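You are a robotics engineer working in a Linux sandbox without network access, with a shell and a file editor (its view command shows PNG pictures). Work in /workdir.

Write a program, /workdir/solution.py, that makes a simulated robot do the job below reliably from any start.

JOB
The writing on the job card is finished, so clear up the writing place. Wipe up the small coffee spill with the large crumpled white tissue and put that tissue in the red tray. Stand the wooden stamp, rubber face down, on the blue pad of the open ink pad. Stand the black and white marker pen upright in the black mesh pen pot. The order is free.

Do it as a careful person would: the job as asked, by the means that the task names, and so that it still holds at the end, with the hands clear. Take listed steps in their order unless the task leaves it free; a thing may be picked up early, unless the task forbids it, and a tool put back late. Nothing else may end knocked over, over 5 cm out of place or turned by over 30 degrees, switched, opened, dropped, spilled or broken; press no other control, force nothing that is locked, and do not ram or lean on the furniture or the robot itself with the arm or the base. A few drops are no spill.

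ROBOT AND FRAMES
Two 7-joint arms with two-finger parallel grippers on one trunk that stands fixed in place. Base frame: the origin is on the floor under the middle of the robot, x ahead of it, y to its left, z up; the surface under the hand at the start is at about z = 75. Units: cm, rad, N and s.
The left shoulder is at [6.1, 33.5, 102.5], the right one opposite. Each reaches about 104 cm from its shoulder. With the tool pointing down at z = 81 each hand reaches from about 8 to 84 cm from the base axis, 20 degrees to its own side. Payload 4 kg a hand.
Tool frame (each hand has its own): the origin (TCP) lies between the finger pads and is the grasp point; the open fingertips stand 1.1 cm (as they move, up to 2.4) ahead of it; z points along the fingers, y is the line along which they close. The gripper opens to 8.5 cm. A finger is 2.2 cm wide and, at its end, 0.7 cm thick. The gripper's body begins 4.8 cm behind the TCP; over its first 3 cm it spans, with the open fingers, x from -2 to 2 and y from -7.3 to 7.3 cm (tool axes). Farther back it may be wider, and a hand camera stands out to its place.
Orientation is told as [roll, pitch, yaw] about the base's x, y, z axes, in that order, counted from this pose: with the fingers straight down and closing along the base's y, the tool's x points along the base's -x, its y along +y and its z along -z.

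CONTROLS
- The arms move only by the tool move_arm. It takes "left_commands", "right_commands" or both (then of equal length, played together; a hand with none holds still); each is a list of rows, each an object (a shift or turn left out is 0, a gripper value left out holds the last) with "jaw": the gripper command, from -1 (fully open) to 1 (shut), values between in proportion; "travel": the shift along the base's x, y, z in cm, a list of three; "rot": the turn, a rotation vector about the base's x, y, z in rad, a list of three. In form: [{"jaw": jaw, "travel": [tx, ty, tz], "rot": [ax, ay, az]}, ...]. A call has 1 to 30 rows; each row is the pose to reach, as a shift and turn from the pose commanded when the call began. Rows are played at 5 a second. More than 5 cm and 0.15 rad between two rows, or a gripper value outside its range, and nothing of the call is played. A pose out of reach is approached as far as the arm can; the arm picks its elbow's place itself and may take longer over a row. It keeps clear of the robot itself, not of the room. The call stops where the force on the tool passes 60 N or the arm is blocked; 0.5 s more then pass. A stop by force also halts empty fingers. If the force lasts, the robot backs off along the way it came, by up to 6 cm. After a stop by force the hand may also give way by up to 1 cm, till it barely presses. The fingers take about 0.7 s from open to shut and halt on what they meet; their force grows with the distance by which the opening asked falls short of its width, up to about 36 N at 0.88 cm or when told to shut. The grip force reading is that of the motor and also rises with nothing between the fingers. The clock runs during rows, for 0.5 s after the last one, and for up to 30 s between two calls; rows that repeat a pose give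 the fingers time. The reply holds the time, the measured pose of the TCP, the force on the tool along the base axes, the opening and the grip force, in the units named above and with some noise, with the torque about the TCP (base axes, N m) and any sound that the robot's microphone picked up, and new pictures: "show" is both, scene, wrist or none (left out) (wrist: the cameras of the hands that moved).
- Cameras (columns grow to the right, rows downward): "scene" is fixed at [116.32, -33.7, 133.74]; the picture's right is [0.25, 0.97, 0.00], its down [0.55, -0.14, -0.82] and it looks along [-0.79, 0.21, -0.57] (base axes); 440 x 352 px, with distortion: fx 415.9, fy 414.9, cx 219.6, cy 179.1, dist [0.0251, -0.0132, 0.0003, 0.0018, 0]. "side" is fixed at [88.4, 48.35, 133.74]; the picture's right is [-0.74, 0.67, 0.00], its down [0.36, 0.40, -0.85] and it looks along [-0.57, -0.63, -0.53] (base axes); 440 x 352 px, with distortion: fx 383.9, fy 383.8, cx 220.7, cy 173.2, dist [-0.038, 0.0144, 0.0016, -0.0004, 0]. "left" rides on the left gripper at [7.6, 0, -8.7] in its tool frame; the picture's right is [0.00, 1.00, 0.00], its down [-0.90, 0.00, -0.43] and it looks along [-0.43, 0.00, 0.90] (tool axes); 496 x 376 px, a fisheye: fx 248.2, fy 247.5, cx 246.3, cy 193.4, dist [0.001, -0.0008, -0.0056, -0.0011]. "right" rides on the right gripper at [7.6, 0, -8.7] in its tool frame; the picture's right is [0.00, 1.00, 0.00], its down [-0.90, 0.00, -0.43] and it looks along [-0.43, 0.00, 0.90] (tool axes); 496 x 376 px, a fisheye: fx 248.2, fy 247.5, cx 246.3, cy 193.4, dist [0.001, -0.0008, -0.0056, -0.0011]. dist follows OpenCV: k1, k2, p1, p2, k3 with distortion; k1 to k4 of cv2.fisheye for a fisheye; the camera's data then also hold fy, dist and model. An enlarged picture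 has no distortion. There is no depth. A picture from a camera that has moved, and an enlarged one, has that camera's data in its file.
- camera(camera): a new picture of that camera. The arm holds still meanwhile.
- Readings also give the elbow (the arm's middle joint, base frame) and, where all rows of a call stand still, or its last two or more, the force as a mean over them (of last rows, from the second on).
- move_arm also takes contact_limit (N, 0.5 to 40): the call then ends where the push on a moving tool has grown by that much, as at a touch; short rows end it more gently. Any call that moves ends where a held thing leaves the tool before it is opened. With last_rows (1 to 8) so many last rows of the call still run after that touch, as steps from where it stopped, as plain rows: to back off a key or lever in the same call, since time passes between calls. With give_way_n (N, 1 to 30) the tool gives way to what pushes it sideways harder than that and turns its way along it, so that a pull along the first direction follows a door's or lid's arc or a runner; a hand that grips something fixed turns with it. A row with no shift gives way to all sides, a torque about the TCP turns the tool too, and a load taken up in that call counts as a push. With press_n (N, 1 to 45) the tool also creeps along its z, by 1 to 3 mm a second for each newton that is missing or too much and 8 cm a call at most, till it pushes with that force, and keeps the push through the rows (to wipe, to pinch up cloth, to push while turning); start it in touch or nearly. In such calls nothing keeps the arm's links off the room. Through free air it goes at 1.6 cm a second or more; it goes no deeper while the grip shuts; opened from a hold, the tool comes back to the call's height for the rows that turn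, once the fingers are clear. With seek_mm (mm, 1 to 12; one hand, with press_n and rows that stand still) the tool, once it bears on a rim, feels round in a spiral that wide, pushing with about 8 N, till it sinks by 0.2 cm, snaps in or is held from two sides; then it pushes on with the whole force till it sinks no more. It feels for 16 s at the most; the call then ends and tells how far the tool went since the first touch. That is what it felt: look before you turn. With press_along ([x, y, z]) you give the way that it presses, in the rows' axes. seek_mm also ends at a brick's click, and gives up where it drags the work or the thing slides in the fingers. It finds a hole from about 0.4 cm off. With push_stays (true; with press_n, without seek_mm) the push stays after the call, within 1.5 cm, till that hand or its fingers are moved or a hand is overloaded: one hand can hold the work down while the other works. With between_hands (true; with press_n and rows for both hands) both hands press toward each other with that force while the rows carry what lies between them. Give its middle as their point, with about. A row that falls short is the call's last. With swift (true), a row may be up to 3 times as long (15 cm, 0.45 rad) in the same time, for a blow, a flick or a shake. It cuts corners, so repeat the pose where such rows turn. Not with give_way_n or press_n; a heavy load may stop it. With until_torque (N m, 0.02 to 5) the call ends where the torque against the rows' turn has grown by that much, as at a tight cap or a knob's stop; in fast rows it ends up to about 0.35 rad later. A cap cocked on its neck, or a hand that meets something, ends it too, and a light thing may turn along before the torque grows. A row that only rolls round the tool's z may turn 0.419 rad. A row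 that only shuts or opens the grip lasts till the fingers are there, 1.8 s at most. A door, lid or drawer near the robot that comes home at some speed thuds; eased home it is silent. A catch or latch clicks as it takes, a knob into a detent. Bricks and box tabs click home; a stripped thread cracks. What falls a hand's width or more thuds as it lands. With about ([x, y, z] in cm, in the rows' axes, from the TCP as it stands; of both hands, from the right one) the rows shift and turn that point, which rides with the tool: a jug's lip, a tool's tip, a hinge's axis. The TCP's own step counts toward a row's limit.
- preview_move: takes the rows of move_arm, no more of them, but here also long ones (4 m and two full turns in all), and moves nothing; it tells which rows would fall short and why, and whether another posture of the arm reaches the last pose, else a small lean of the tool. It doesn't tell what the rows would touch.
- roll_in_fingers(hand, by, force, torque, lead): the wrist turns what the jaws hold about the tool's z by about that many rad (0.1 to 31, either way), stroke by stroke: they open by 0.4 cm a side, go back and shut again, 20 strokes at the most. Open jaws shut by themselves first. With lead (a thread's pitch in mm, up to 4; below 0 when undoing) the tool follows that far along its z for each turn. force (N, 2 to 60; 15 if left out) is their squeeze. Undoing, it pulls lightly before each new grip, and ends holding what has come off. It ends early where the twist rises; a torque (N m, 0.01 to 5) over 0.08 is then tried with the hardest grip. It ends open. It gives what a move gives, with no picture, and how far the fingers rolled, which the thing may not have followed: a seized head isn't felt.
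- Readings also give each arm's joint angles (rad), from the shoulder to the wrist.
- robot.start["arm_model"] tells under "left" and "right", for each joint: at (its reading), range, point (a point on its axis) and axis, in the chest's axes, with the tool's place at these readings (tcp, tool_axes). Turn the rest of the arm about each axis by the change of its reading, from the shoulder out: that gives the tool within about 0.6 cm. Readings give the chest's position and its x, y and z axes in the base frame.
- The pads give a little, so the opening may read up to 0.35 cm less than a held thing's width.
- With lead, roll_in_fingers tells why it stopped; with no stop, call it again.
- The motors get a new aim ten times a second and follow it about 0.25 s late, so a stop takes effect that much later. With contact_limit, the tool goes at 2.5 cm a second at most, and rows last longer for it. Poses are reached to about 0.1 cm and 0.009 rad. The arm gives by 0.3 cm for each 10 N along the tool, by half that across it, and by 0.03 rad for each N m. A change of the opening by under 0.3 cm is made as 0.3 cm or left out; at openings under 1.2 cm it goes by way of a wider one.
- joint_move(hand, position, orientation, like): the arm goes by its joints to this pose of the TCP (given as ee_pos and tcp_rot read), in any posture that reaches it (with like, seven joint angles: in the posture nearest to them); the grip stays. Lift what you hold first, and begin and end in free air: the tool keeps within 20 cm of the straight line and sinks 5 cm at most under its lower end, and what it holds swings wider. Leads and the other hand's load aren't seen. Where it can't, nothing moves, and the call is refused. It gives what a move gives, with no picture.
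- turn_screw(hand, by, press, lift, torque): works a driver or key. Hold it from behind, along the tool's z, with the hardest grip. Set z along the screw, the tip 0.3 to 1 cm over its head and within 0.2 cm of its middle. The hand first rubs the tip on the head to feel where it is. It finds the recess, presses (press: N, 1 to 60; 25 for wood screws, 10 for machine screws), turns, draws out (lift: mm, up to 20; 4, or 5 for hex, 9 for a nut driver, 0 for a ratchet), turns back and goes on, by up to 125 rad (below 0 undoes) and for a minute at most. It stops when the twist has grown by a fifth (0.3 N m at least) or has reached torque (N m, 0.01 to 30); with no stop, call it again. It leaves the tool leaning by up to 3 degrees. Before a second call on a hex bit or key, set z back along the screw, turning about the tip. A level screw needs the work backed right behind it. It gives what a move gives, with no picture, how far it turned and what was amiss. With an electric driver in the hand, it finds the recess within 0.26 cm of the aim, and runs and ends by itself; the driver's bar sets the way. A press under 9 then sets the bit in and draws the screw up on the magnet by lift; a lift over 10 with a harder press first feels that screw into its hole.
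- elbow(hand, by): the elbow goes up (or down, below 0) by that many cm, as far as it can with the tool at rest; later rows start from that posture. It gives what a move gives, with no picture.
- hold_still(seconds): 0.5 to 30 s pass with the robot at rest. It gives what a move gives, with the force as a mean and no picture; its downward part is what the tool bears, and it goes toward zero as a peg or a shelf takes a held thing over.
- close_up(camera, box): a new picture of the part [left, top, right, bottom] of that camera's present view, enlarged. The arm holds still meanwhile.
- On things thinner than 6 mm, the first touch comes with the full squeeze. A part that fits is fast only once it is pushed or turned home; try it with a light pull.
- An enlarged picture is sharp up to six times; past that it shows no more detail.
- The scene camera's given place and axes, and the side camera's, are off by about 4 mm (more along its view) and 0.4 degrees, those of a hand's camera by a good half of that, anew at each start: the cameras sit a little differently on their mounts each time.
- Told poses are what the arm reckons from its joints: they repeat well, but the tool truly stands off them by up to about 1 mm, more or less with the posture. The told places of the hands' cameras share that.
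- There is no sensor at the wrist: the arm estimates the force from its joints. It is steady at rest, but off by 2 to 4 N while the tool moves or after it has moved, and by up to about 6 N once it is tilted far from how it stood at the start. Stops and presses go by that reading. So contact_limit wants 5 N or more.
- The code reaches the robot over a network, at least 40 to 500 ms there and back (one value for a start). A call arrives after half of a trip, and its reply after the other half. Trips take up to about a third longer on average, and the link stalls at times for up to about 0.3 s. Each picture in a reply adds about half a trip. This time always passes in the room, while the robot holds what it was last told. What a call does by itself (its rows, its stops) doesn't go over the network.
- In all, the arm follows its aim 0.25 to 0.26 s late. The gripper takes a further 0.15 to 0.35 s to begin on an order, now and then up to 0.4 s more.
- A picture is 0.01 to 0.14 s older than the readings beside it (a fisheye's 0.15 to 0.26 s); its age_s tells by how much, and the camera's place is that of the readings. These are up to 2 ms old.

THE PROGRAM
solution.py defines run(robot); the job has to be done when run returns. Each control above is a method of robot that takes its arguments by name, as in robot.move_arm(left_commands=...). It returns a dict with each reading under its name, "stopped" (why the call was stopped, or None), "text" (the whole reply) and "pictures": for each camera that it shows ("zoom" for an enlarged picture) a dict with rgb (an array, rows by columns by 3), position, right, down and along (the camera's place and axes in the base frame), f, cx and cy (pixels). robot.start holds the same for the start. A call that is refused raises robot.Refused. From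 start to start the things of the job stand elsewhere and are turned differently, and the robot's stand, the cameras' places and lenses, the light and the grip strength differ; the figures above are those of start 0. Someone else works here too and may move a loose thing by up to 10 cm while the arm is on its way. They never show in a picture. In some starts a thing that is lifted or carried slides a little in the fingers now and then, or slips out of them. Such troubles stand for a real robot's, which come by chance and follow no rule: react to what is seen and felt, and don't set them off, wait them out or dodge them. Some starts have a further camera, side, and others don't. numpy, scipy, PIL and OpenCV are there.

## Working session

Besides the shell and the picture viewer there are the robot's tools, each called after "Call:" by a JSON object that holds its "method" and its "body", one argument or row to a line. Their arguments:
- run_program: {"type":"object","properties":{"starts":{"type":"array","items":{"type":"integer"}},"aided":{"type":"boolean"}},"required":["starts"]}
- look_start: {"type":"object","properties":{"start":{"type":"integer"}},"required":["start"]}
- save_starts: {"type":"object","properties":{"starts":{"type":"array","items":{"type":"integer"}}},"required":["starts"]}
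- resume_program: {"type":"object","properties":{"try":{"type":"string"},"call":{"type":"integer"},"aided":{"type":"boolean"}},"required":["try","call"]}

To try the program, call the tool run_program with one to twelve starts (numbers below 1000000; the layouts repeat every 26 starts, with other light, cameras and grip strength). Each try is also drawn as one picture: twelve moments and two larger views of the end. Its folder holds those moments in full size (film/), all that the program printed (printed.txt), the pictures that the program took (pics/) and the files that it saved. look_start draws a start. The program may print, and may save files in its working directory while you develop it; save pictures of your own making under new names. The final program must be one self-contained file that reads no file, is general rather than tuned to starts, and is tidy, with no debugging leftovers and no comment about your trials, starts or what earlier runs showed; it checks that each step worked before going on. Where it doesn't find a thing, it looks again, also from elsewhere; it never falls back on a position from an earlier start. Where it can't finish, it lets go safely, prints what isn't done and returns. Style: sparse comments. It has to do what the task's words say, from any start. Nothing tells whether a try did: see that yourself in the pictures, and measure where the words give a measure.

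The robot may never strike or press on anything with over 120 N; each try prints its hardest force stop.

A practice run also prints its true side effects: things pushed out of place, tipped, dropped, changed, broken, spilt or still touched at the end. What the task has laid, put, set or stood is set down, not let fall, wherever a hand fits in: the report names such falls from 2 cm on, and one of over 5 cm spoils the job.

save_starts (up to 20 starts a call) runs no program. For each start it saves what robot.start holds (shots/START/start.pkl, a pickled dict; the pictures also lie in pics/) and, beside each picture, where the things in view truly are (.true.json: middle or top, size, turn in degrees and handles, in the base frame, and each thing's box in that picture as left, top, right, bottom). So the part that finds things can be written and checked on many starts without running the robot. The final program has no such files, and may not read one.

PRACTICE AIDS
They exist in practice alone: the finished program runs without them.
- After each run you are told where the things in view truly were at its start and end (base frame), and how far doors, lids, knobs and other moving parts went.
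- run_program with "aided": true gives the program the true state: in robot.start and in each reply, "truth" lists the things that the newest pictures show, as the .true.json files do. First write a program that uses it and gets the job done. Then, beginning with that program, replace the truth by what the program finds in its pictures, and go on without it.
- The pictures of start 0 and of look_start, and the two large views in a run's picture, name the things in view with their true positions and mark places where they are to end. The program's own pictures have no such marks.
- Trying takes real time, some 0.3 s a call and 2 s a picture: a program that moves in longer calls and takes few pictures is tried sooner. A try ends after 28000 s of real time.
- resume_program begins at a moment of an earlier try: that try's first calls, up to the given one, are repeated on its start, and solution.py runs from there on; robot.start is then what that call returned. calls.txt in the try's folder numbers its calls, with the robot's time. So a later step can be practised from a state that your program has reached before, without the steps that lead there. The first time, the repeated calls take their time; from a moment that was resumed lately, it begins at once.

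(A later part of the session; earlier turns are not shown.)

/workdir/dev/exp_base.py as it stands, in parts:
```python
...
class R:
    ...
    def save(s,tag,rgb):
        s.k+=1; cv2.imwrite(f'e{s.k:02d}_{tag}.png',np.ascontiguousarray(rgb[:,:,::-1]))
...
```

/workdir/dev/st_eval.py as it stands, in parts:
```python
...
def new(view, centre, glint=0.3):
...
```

View /workdir/dev/v.png

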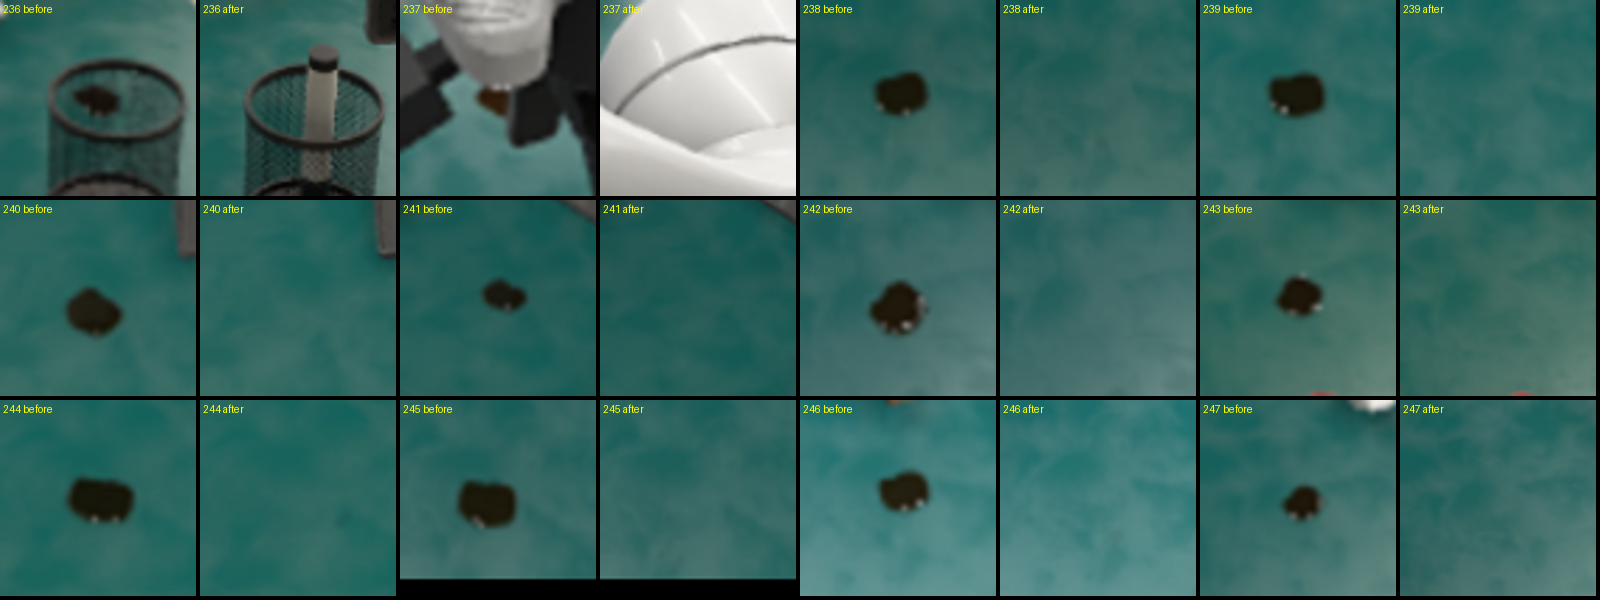

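View /workdir/dev/vend.png

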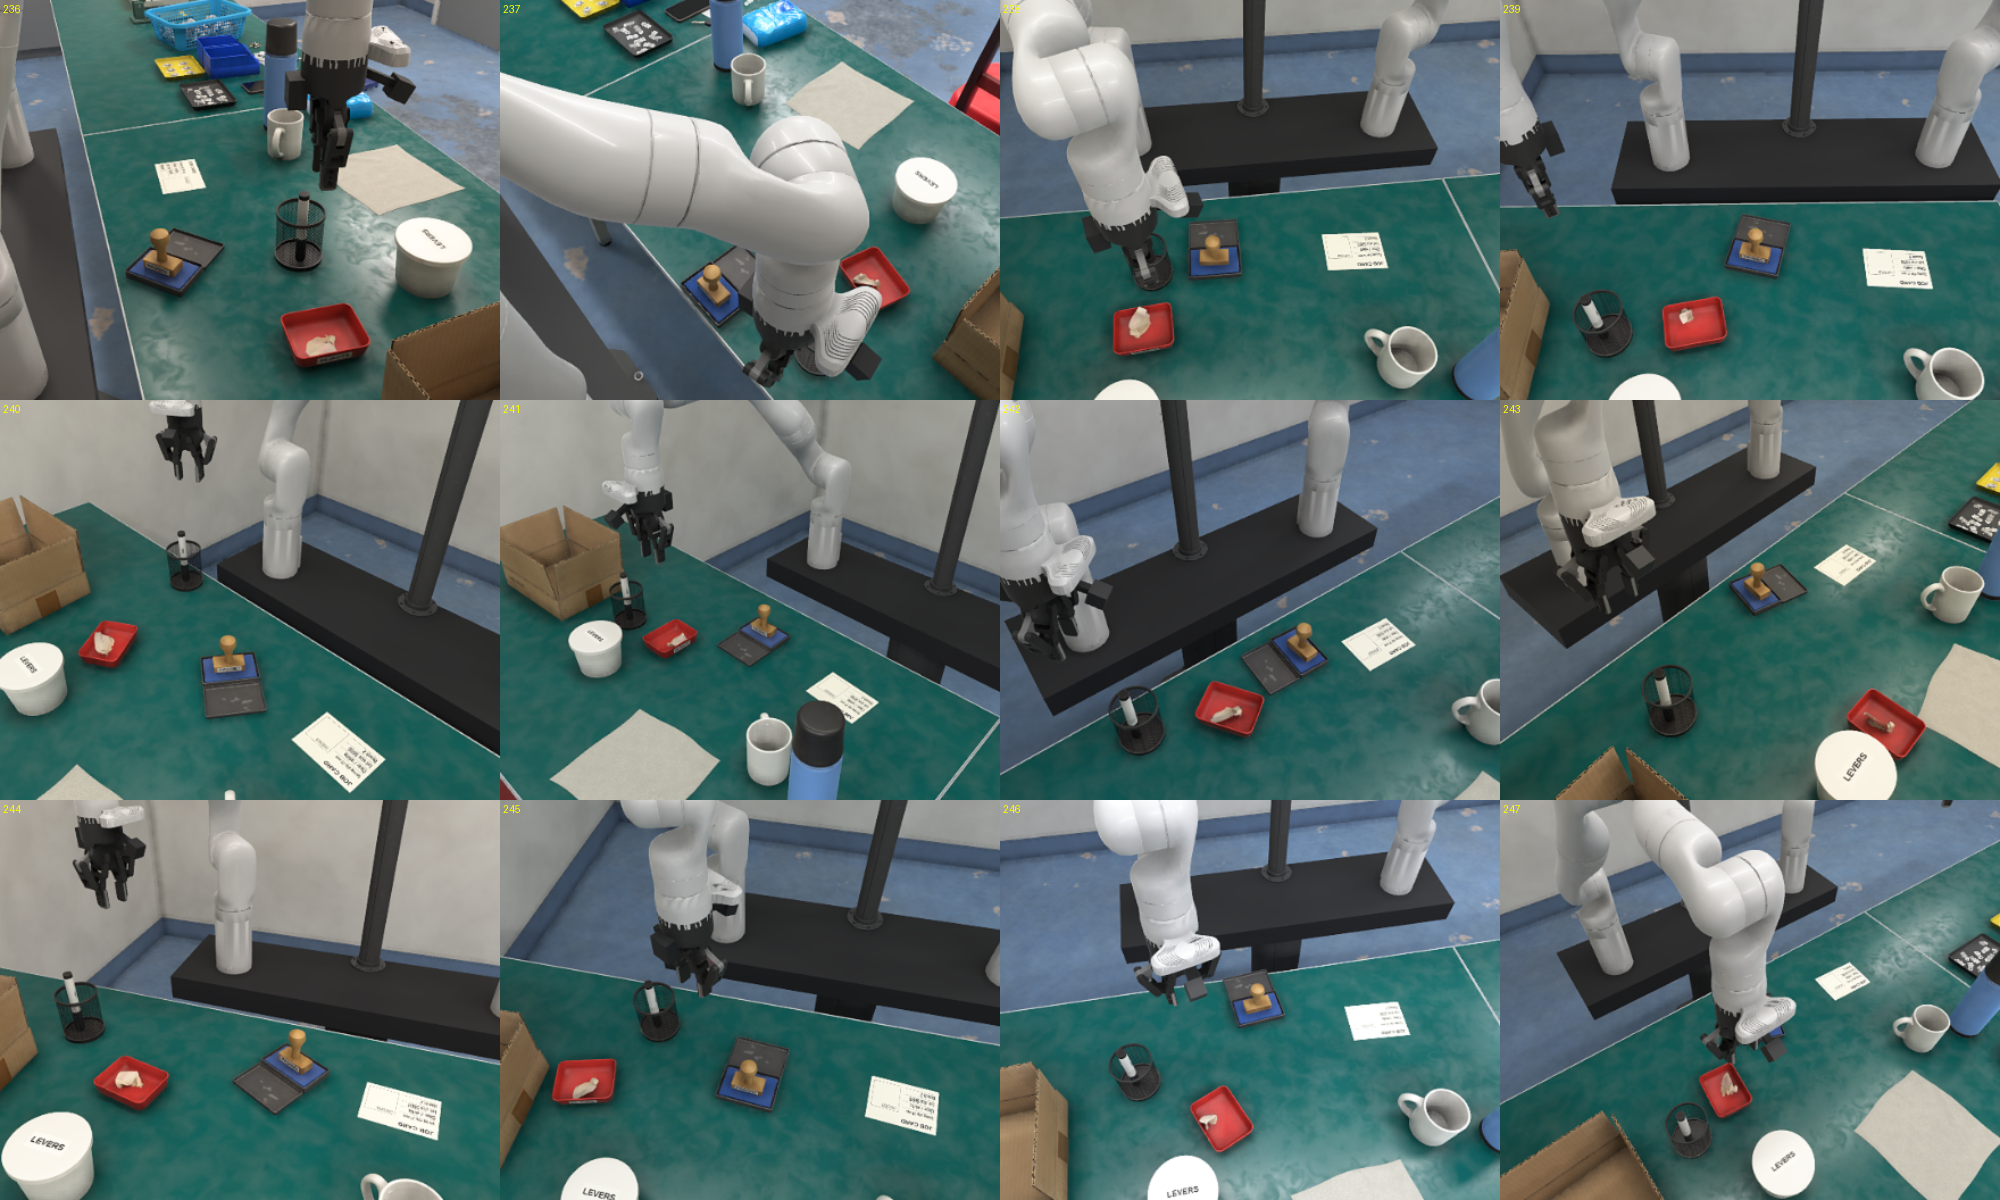

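```bash
cd /workdir; cat > /tmp/cs4.py <<'E'
import glob
from PIL import Image, ImageDraw
fs=sorted(glob.glob('/workdir/runs/052_start237/pics/*_right.png'))[-14:-5]
w,h=496,376
sh=Image.new('RGB',(3*w,3*h))
for i,f in enumerate(fs):
    a=Image.open(f).convert('RGB'); ImageDraw.Draw(a).text((3,3),f[-13:],fill='yellow'); sh.paste(a,((i%3)*w,(i//3)*h))
sh.save('/workdir/dev/v237.png')
E
python3 /tmp/cs4.py
```

```text
(no output)
```

View /workdir/dev/v237.png

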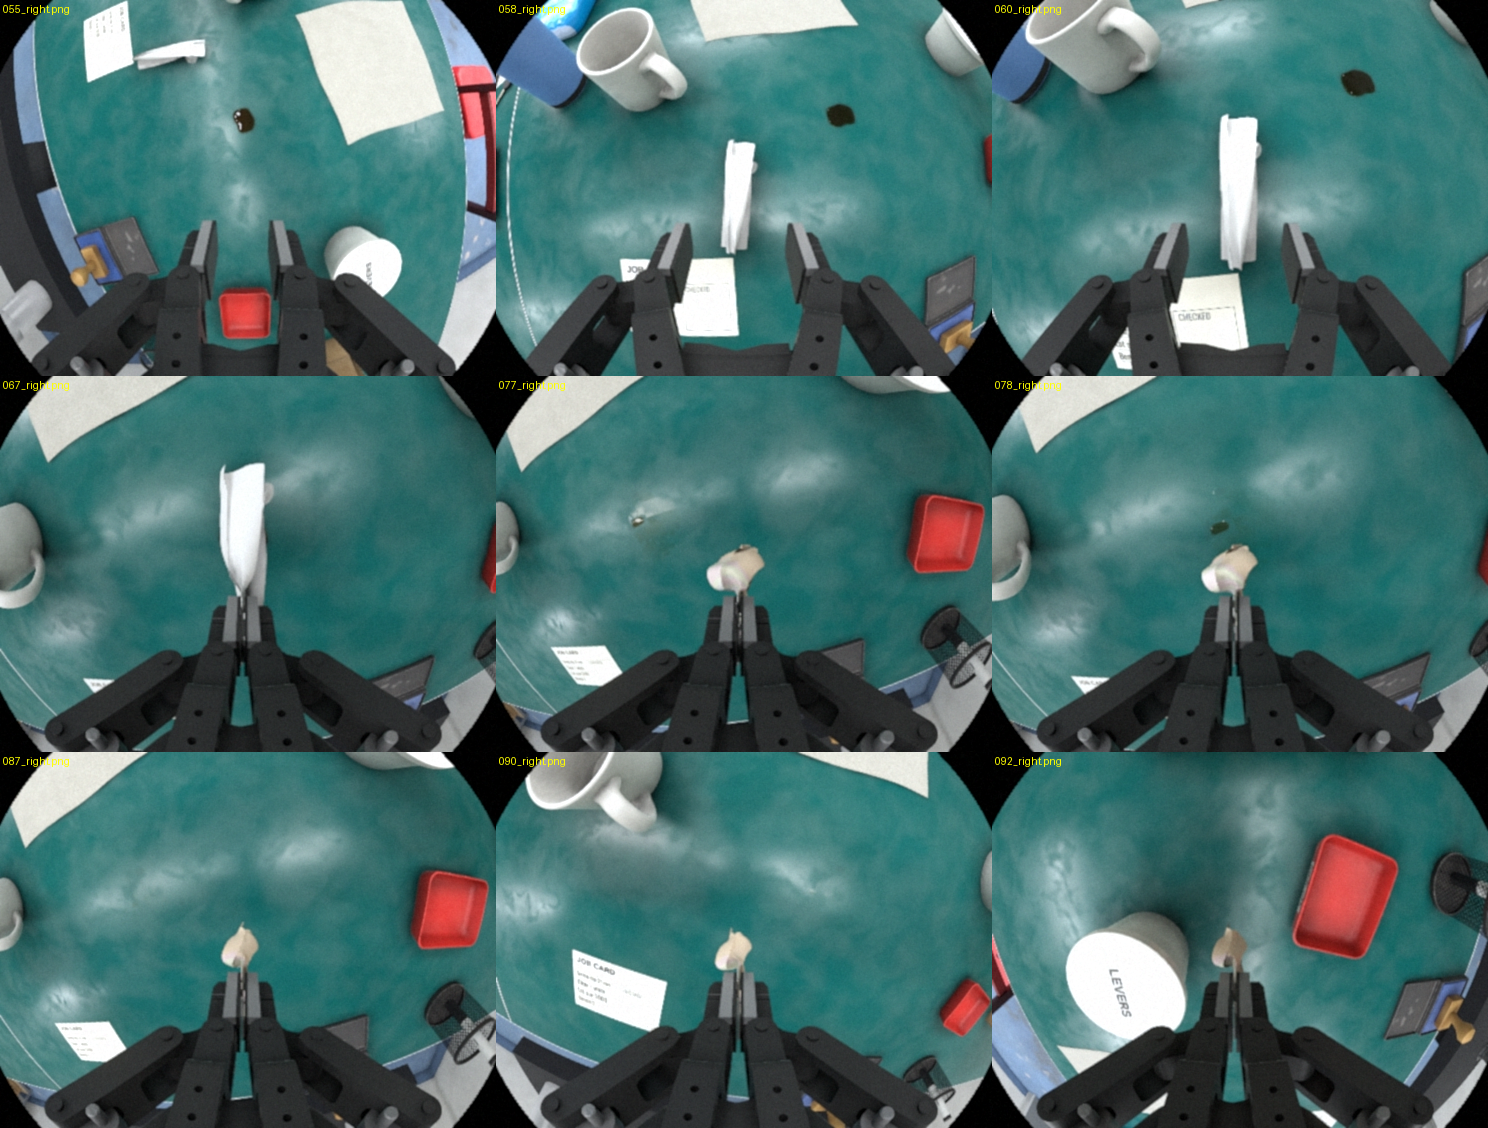

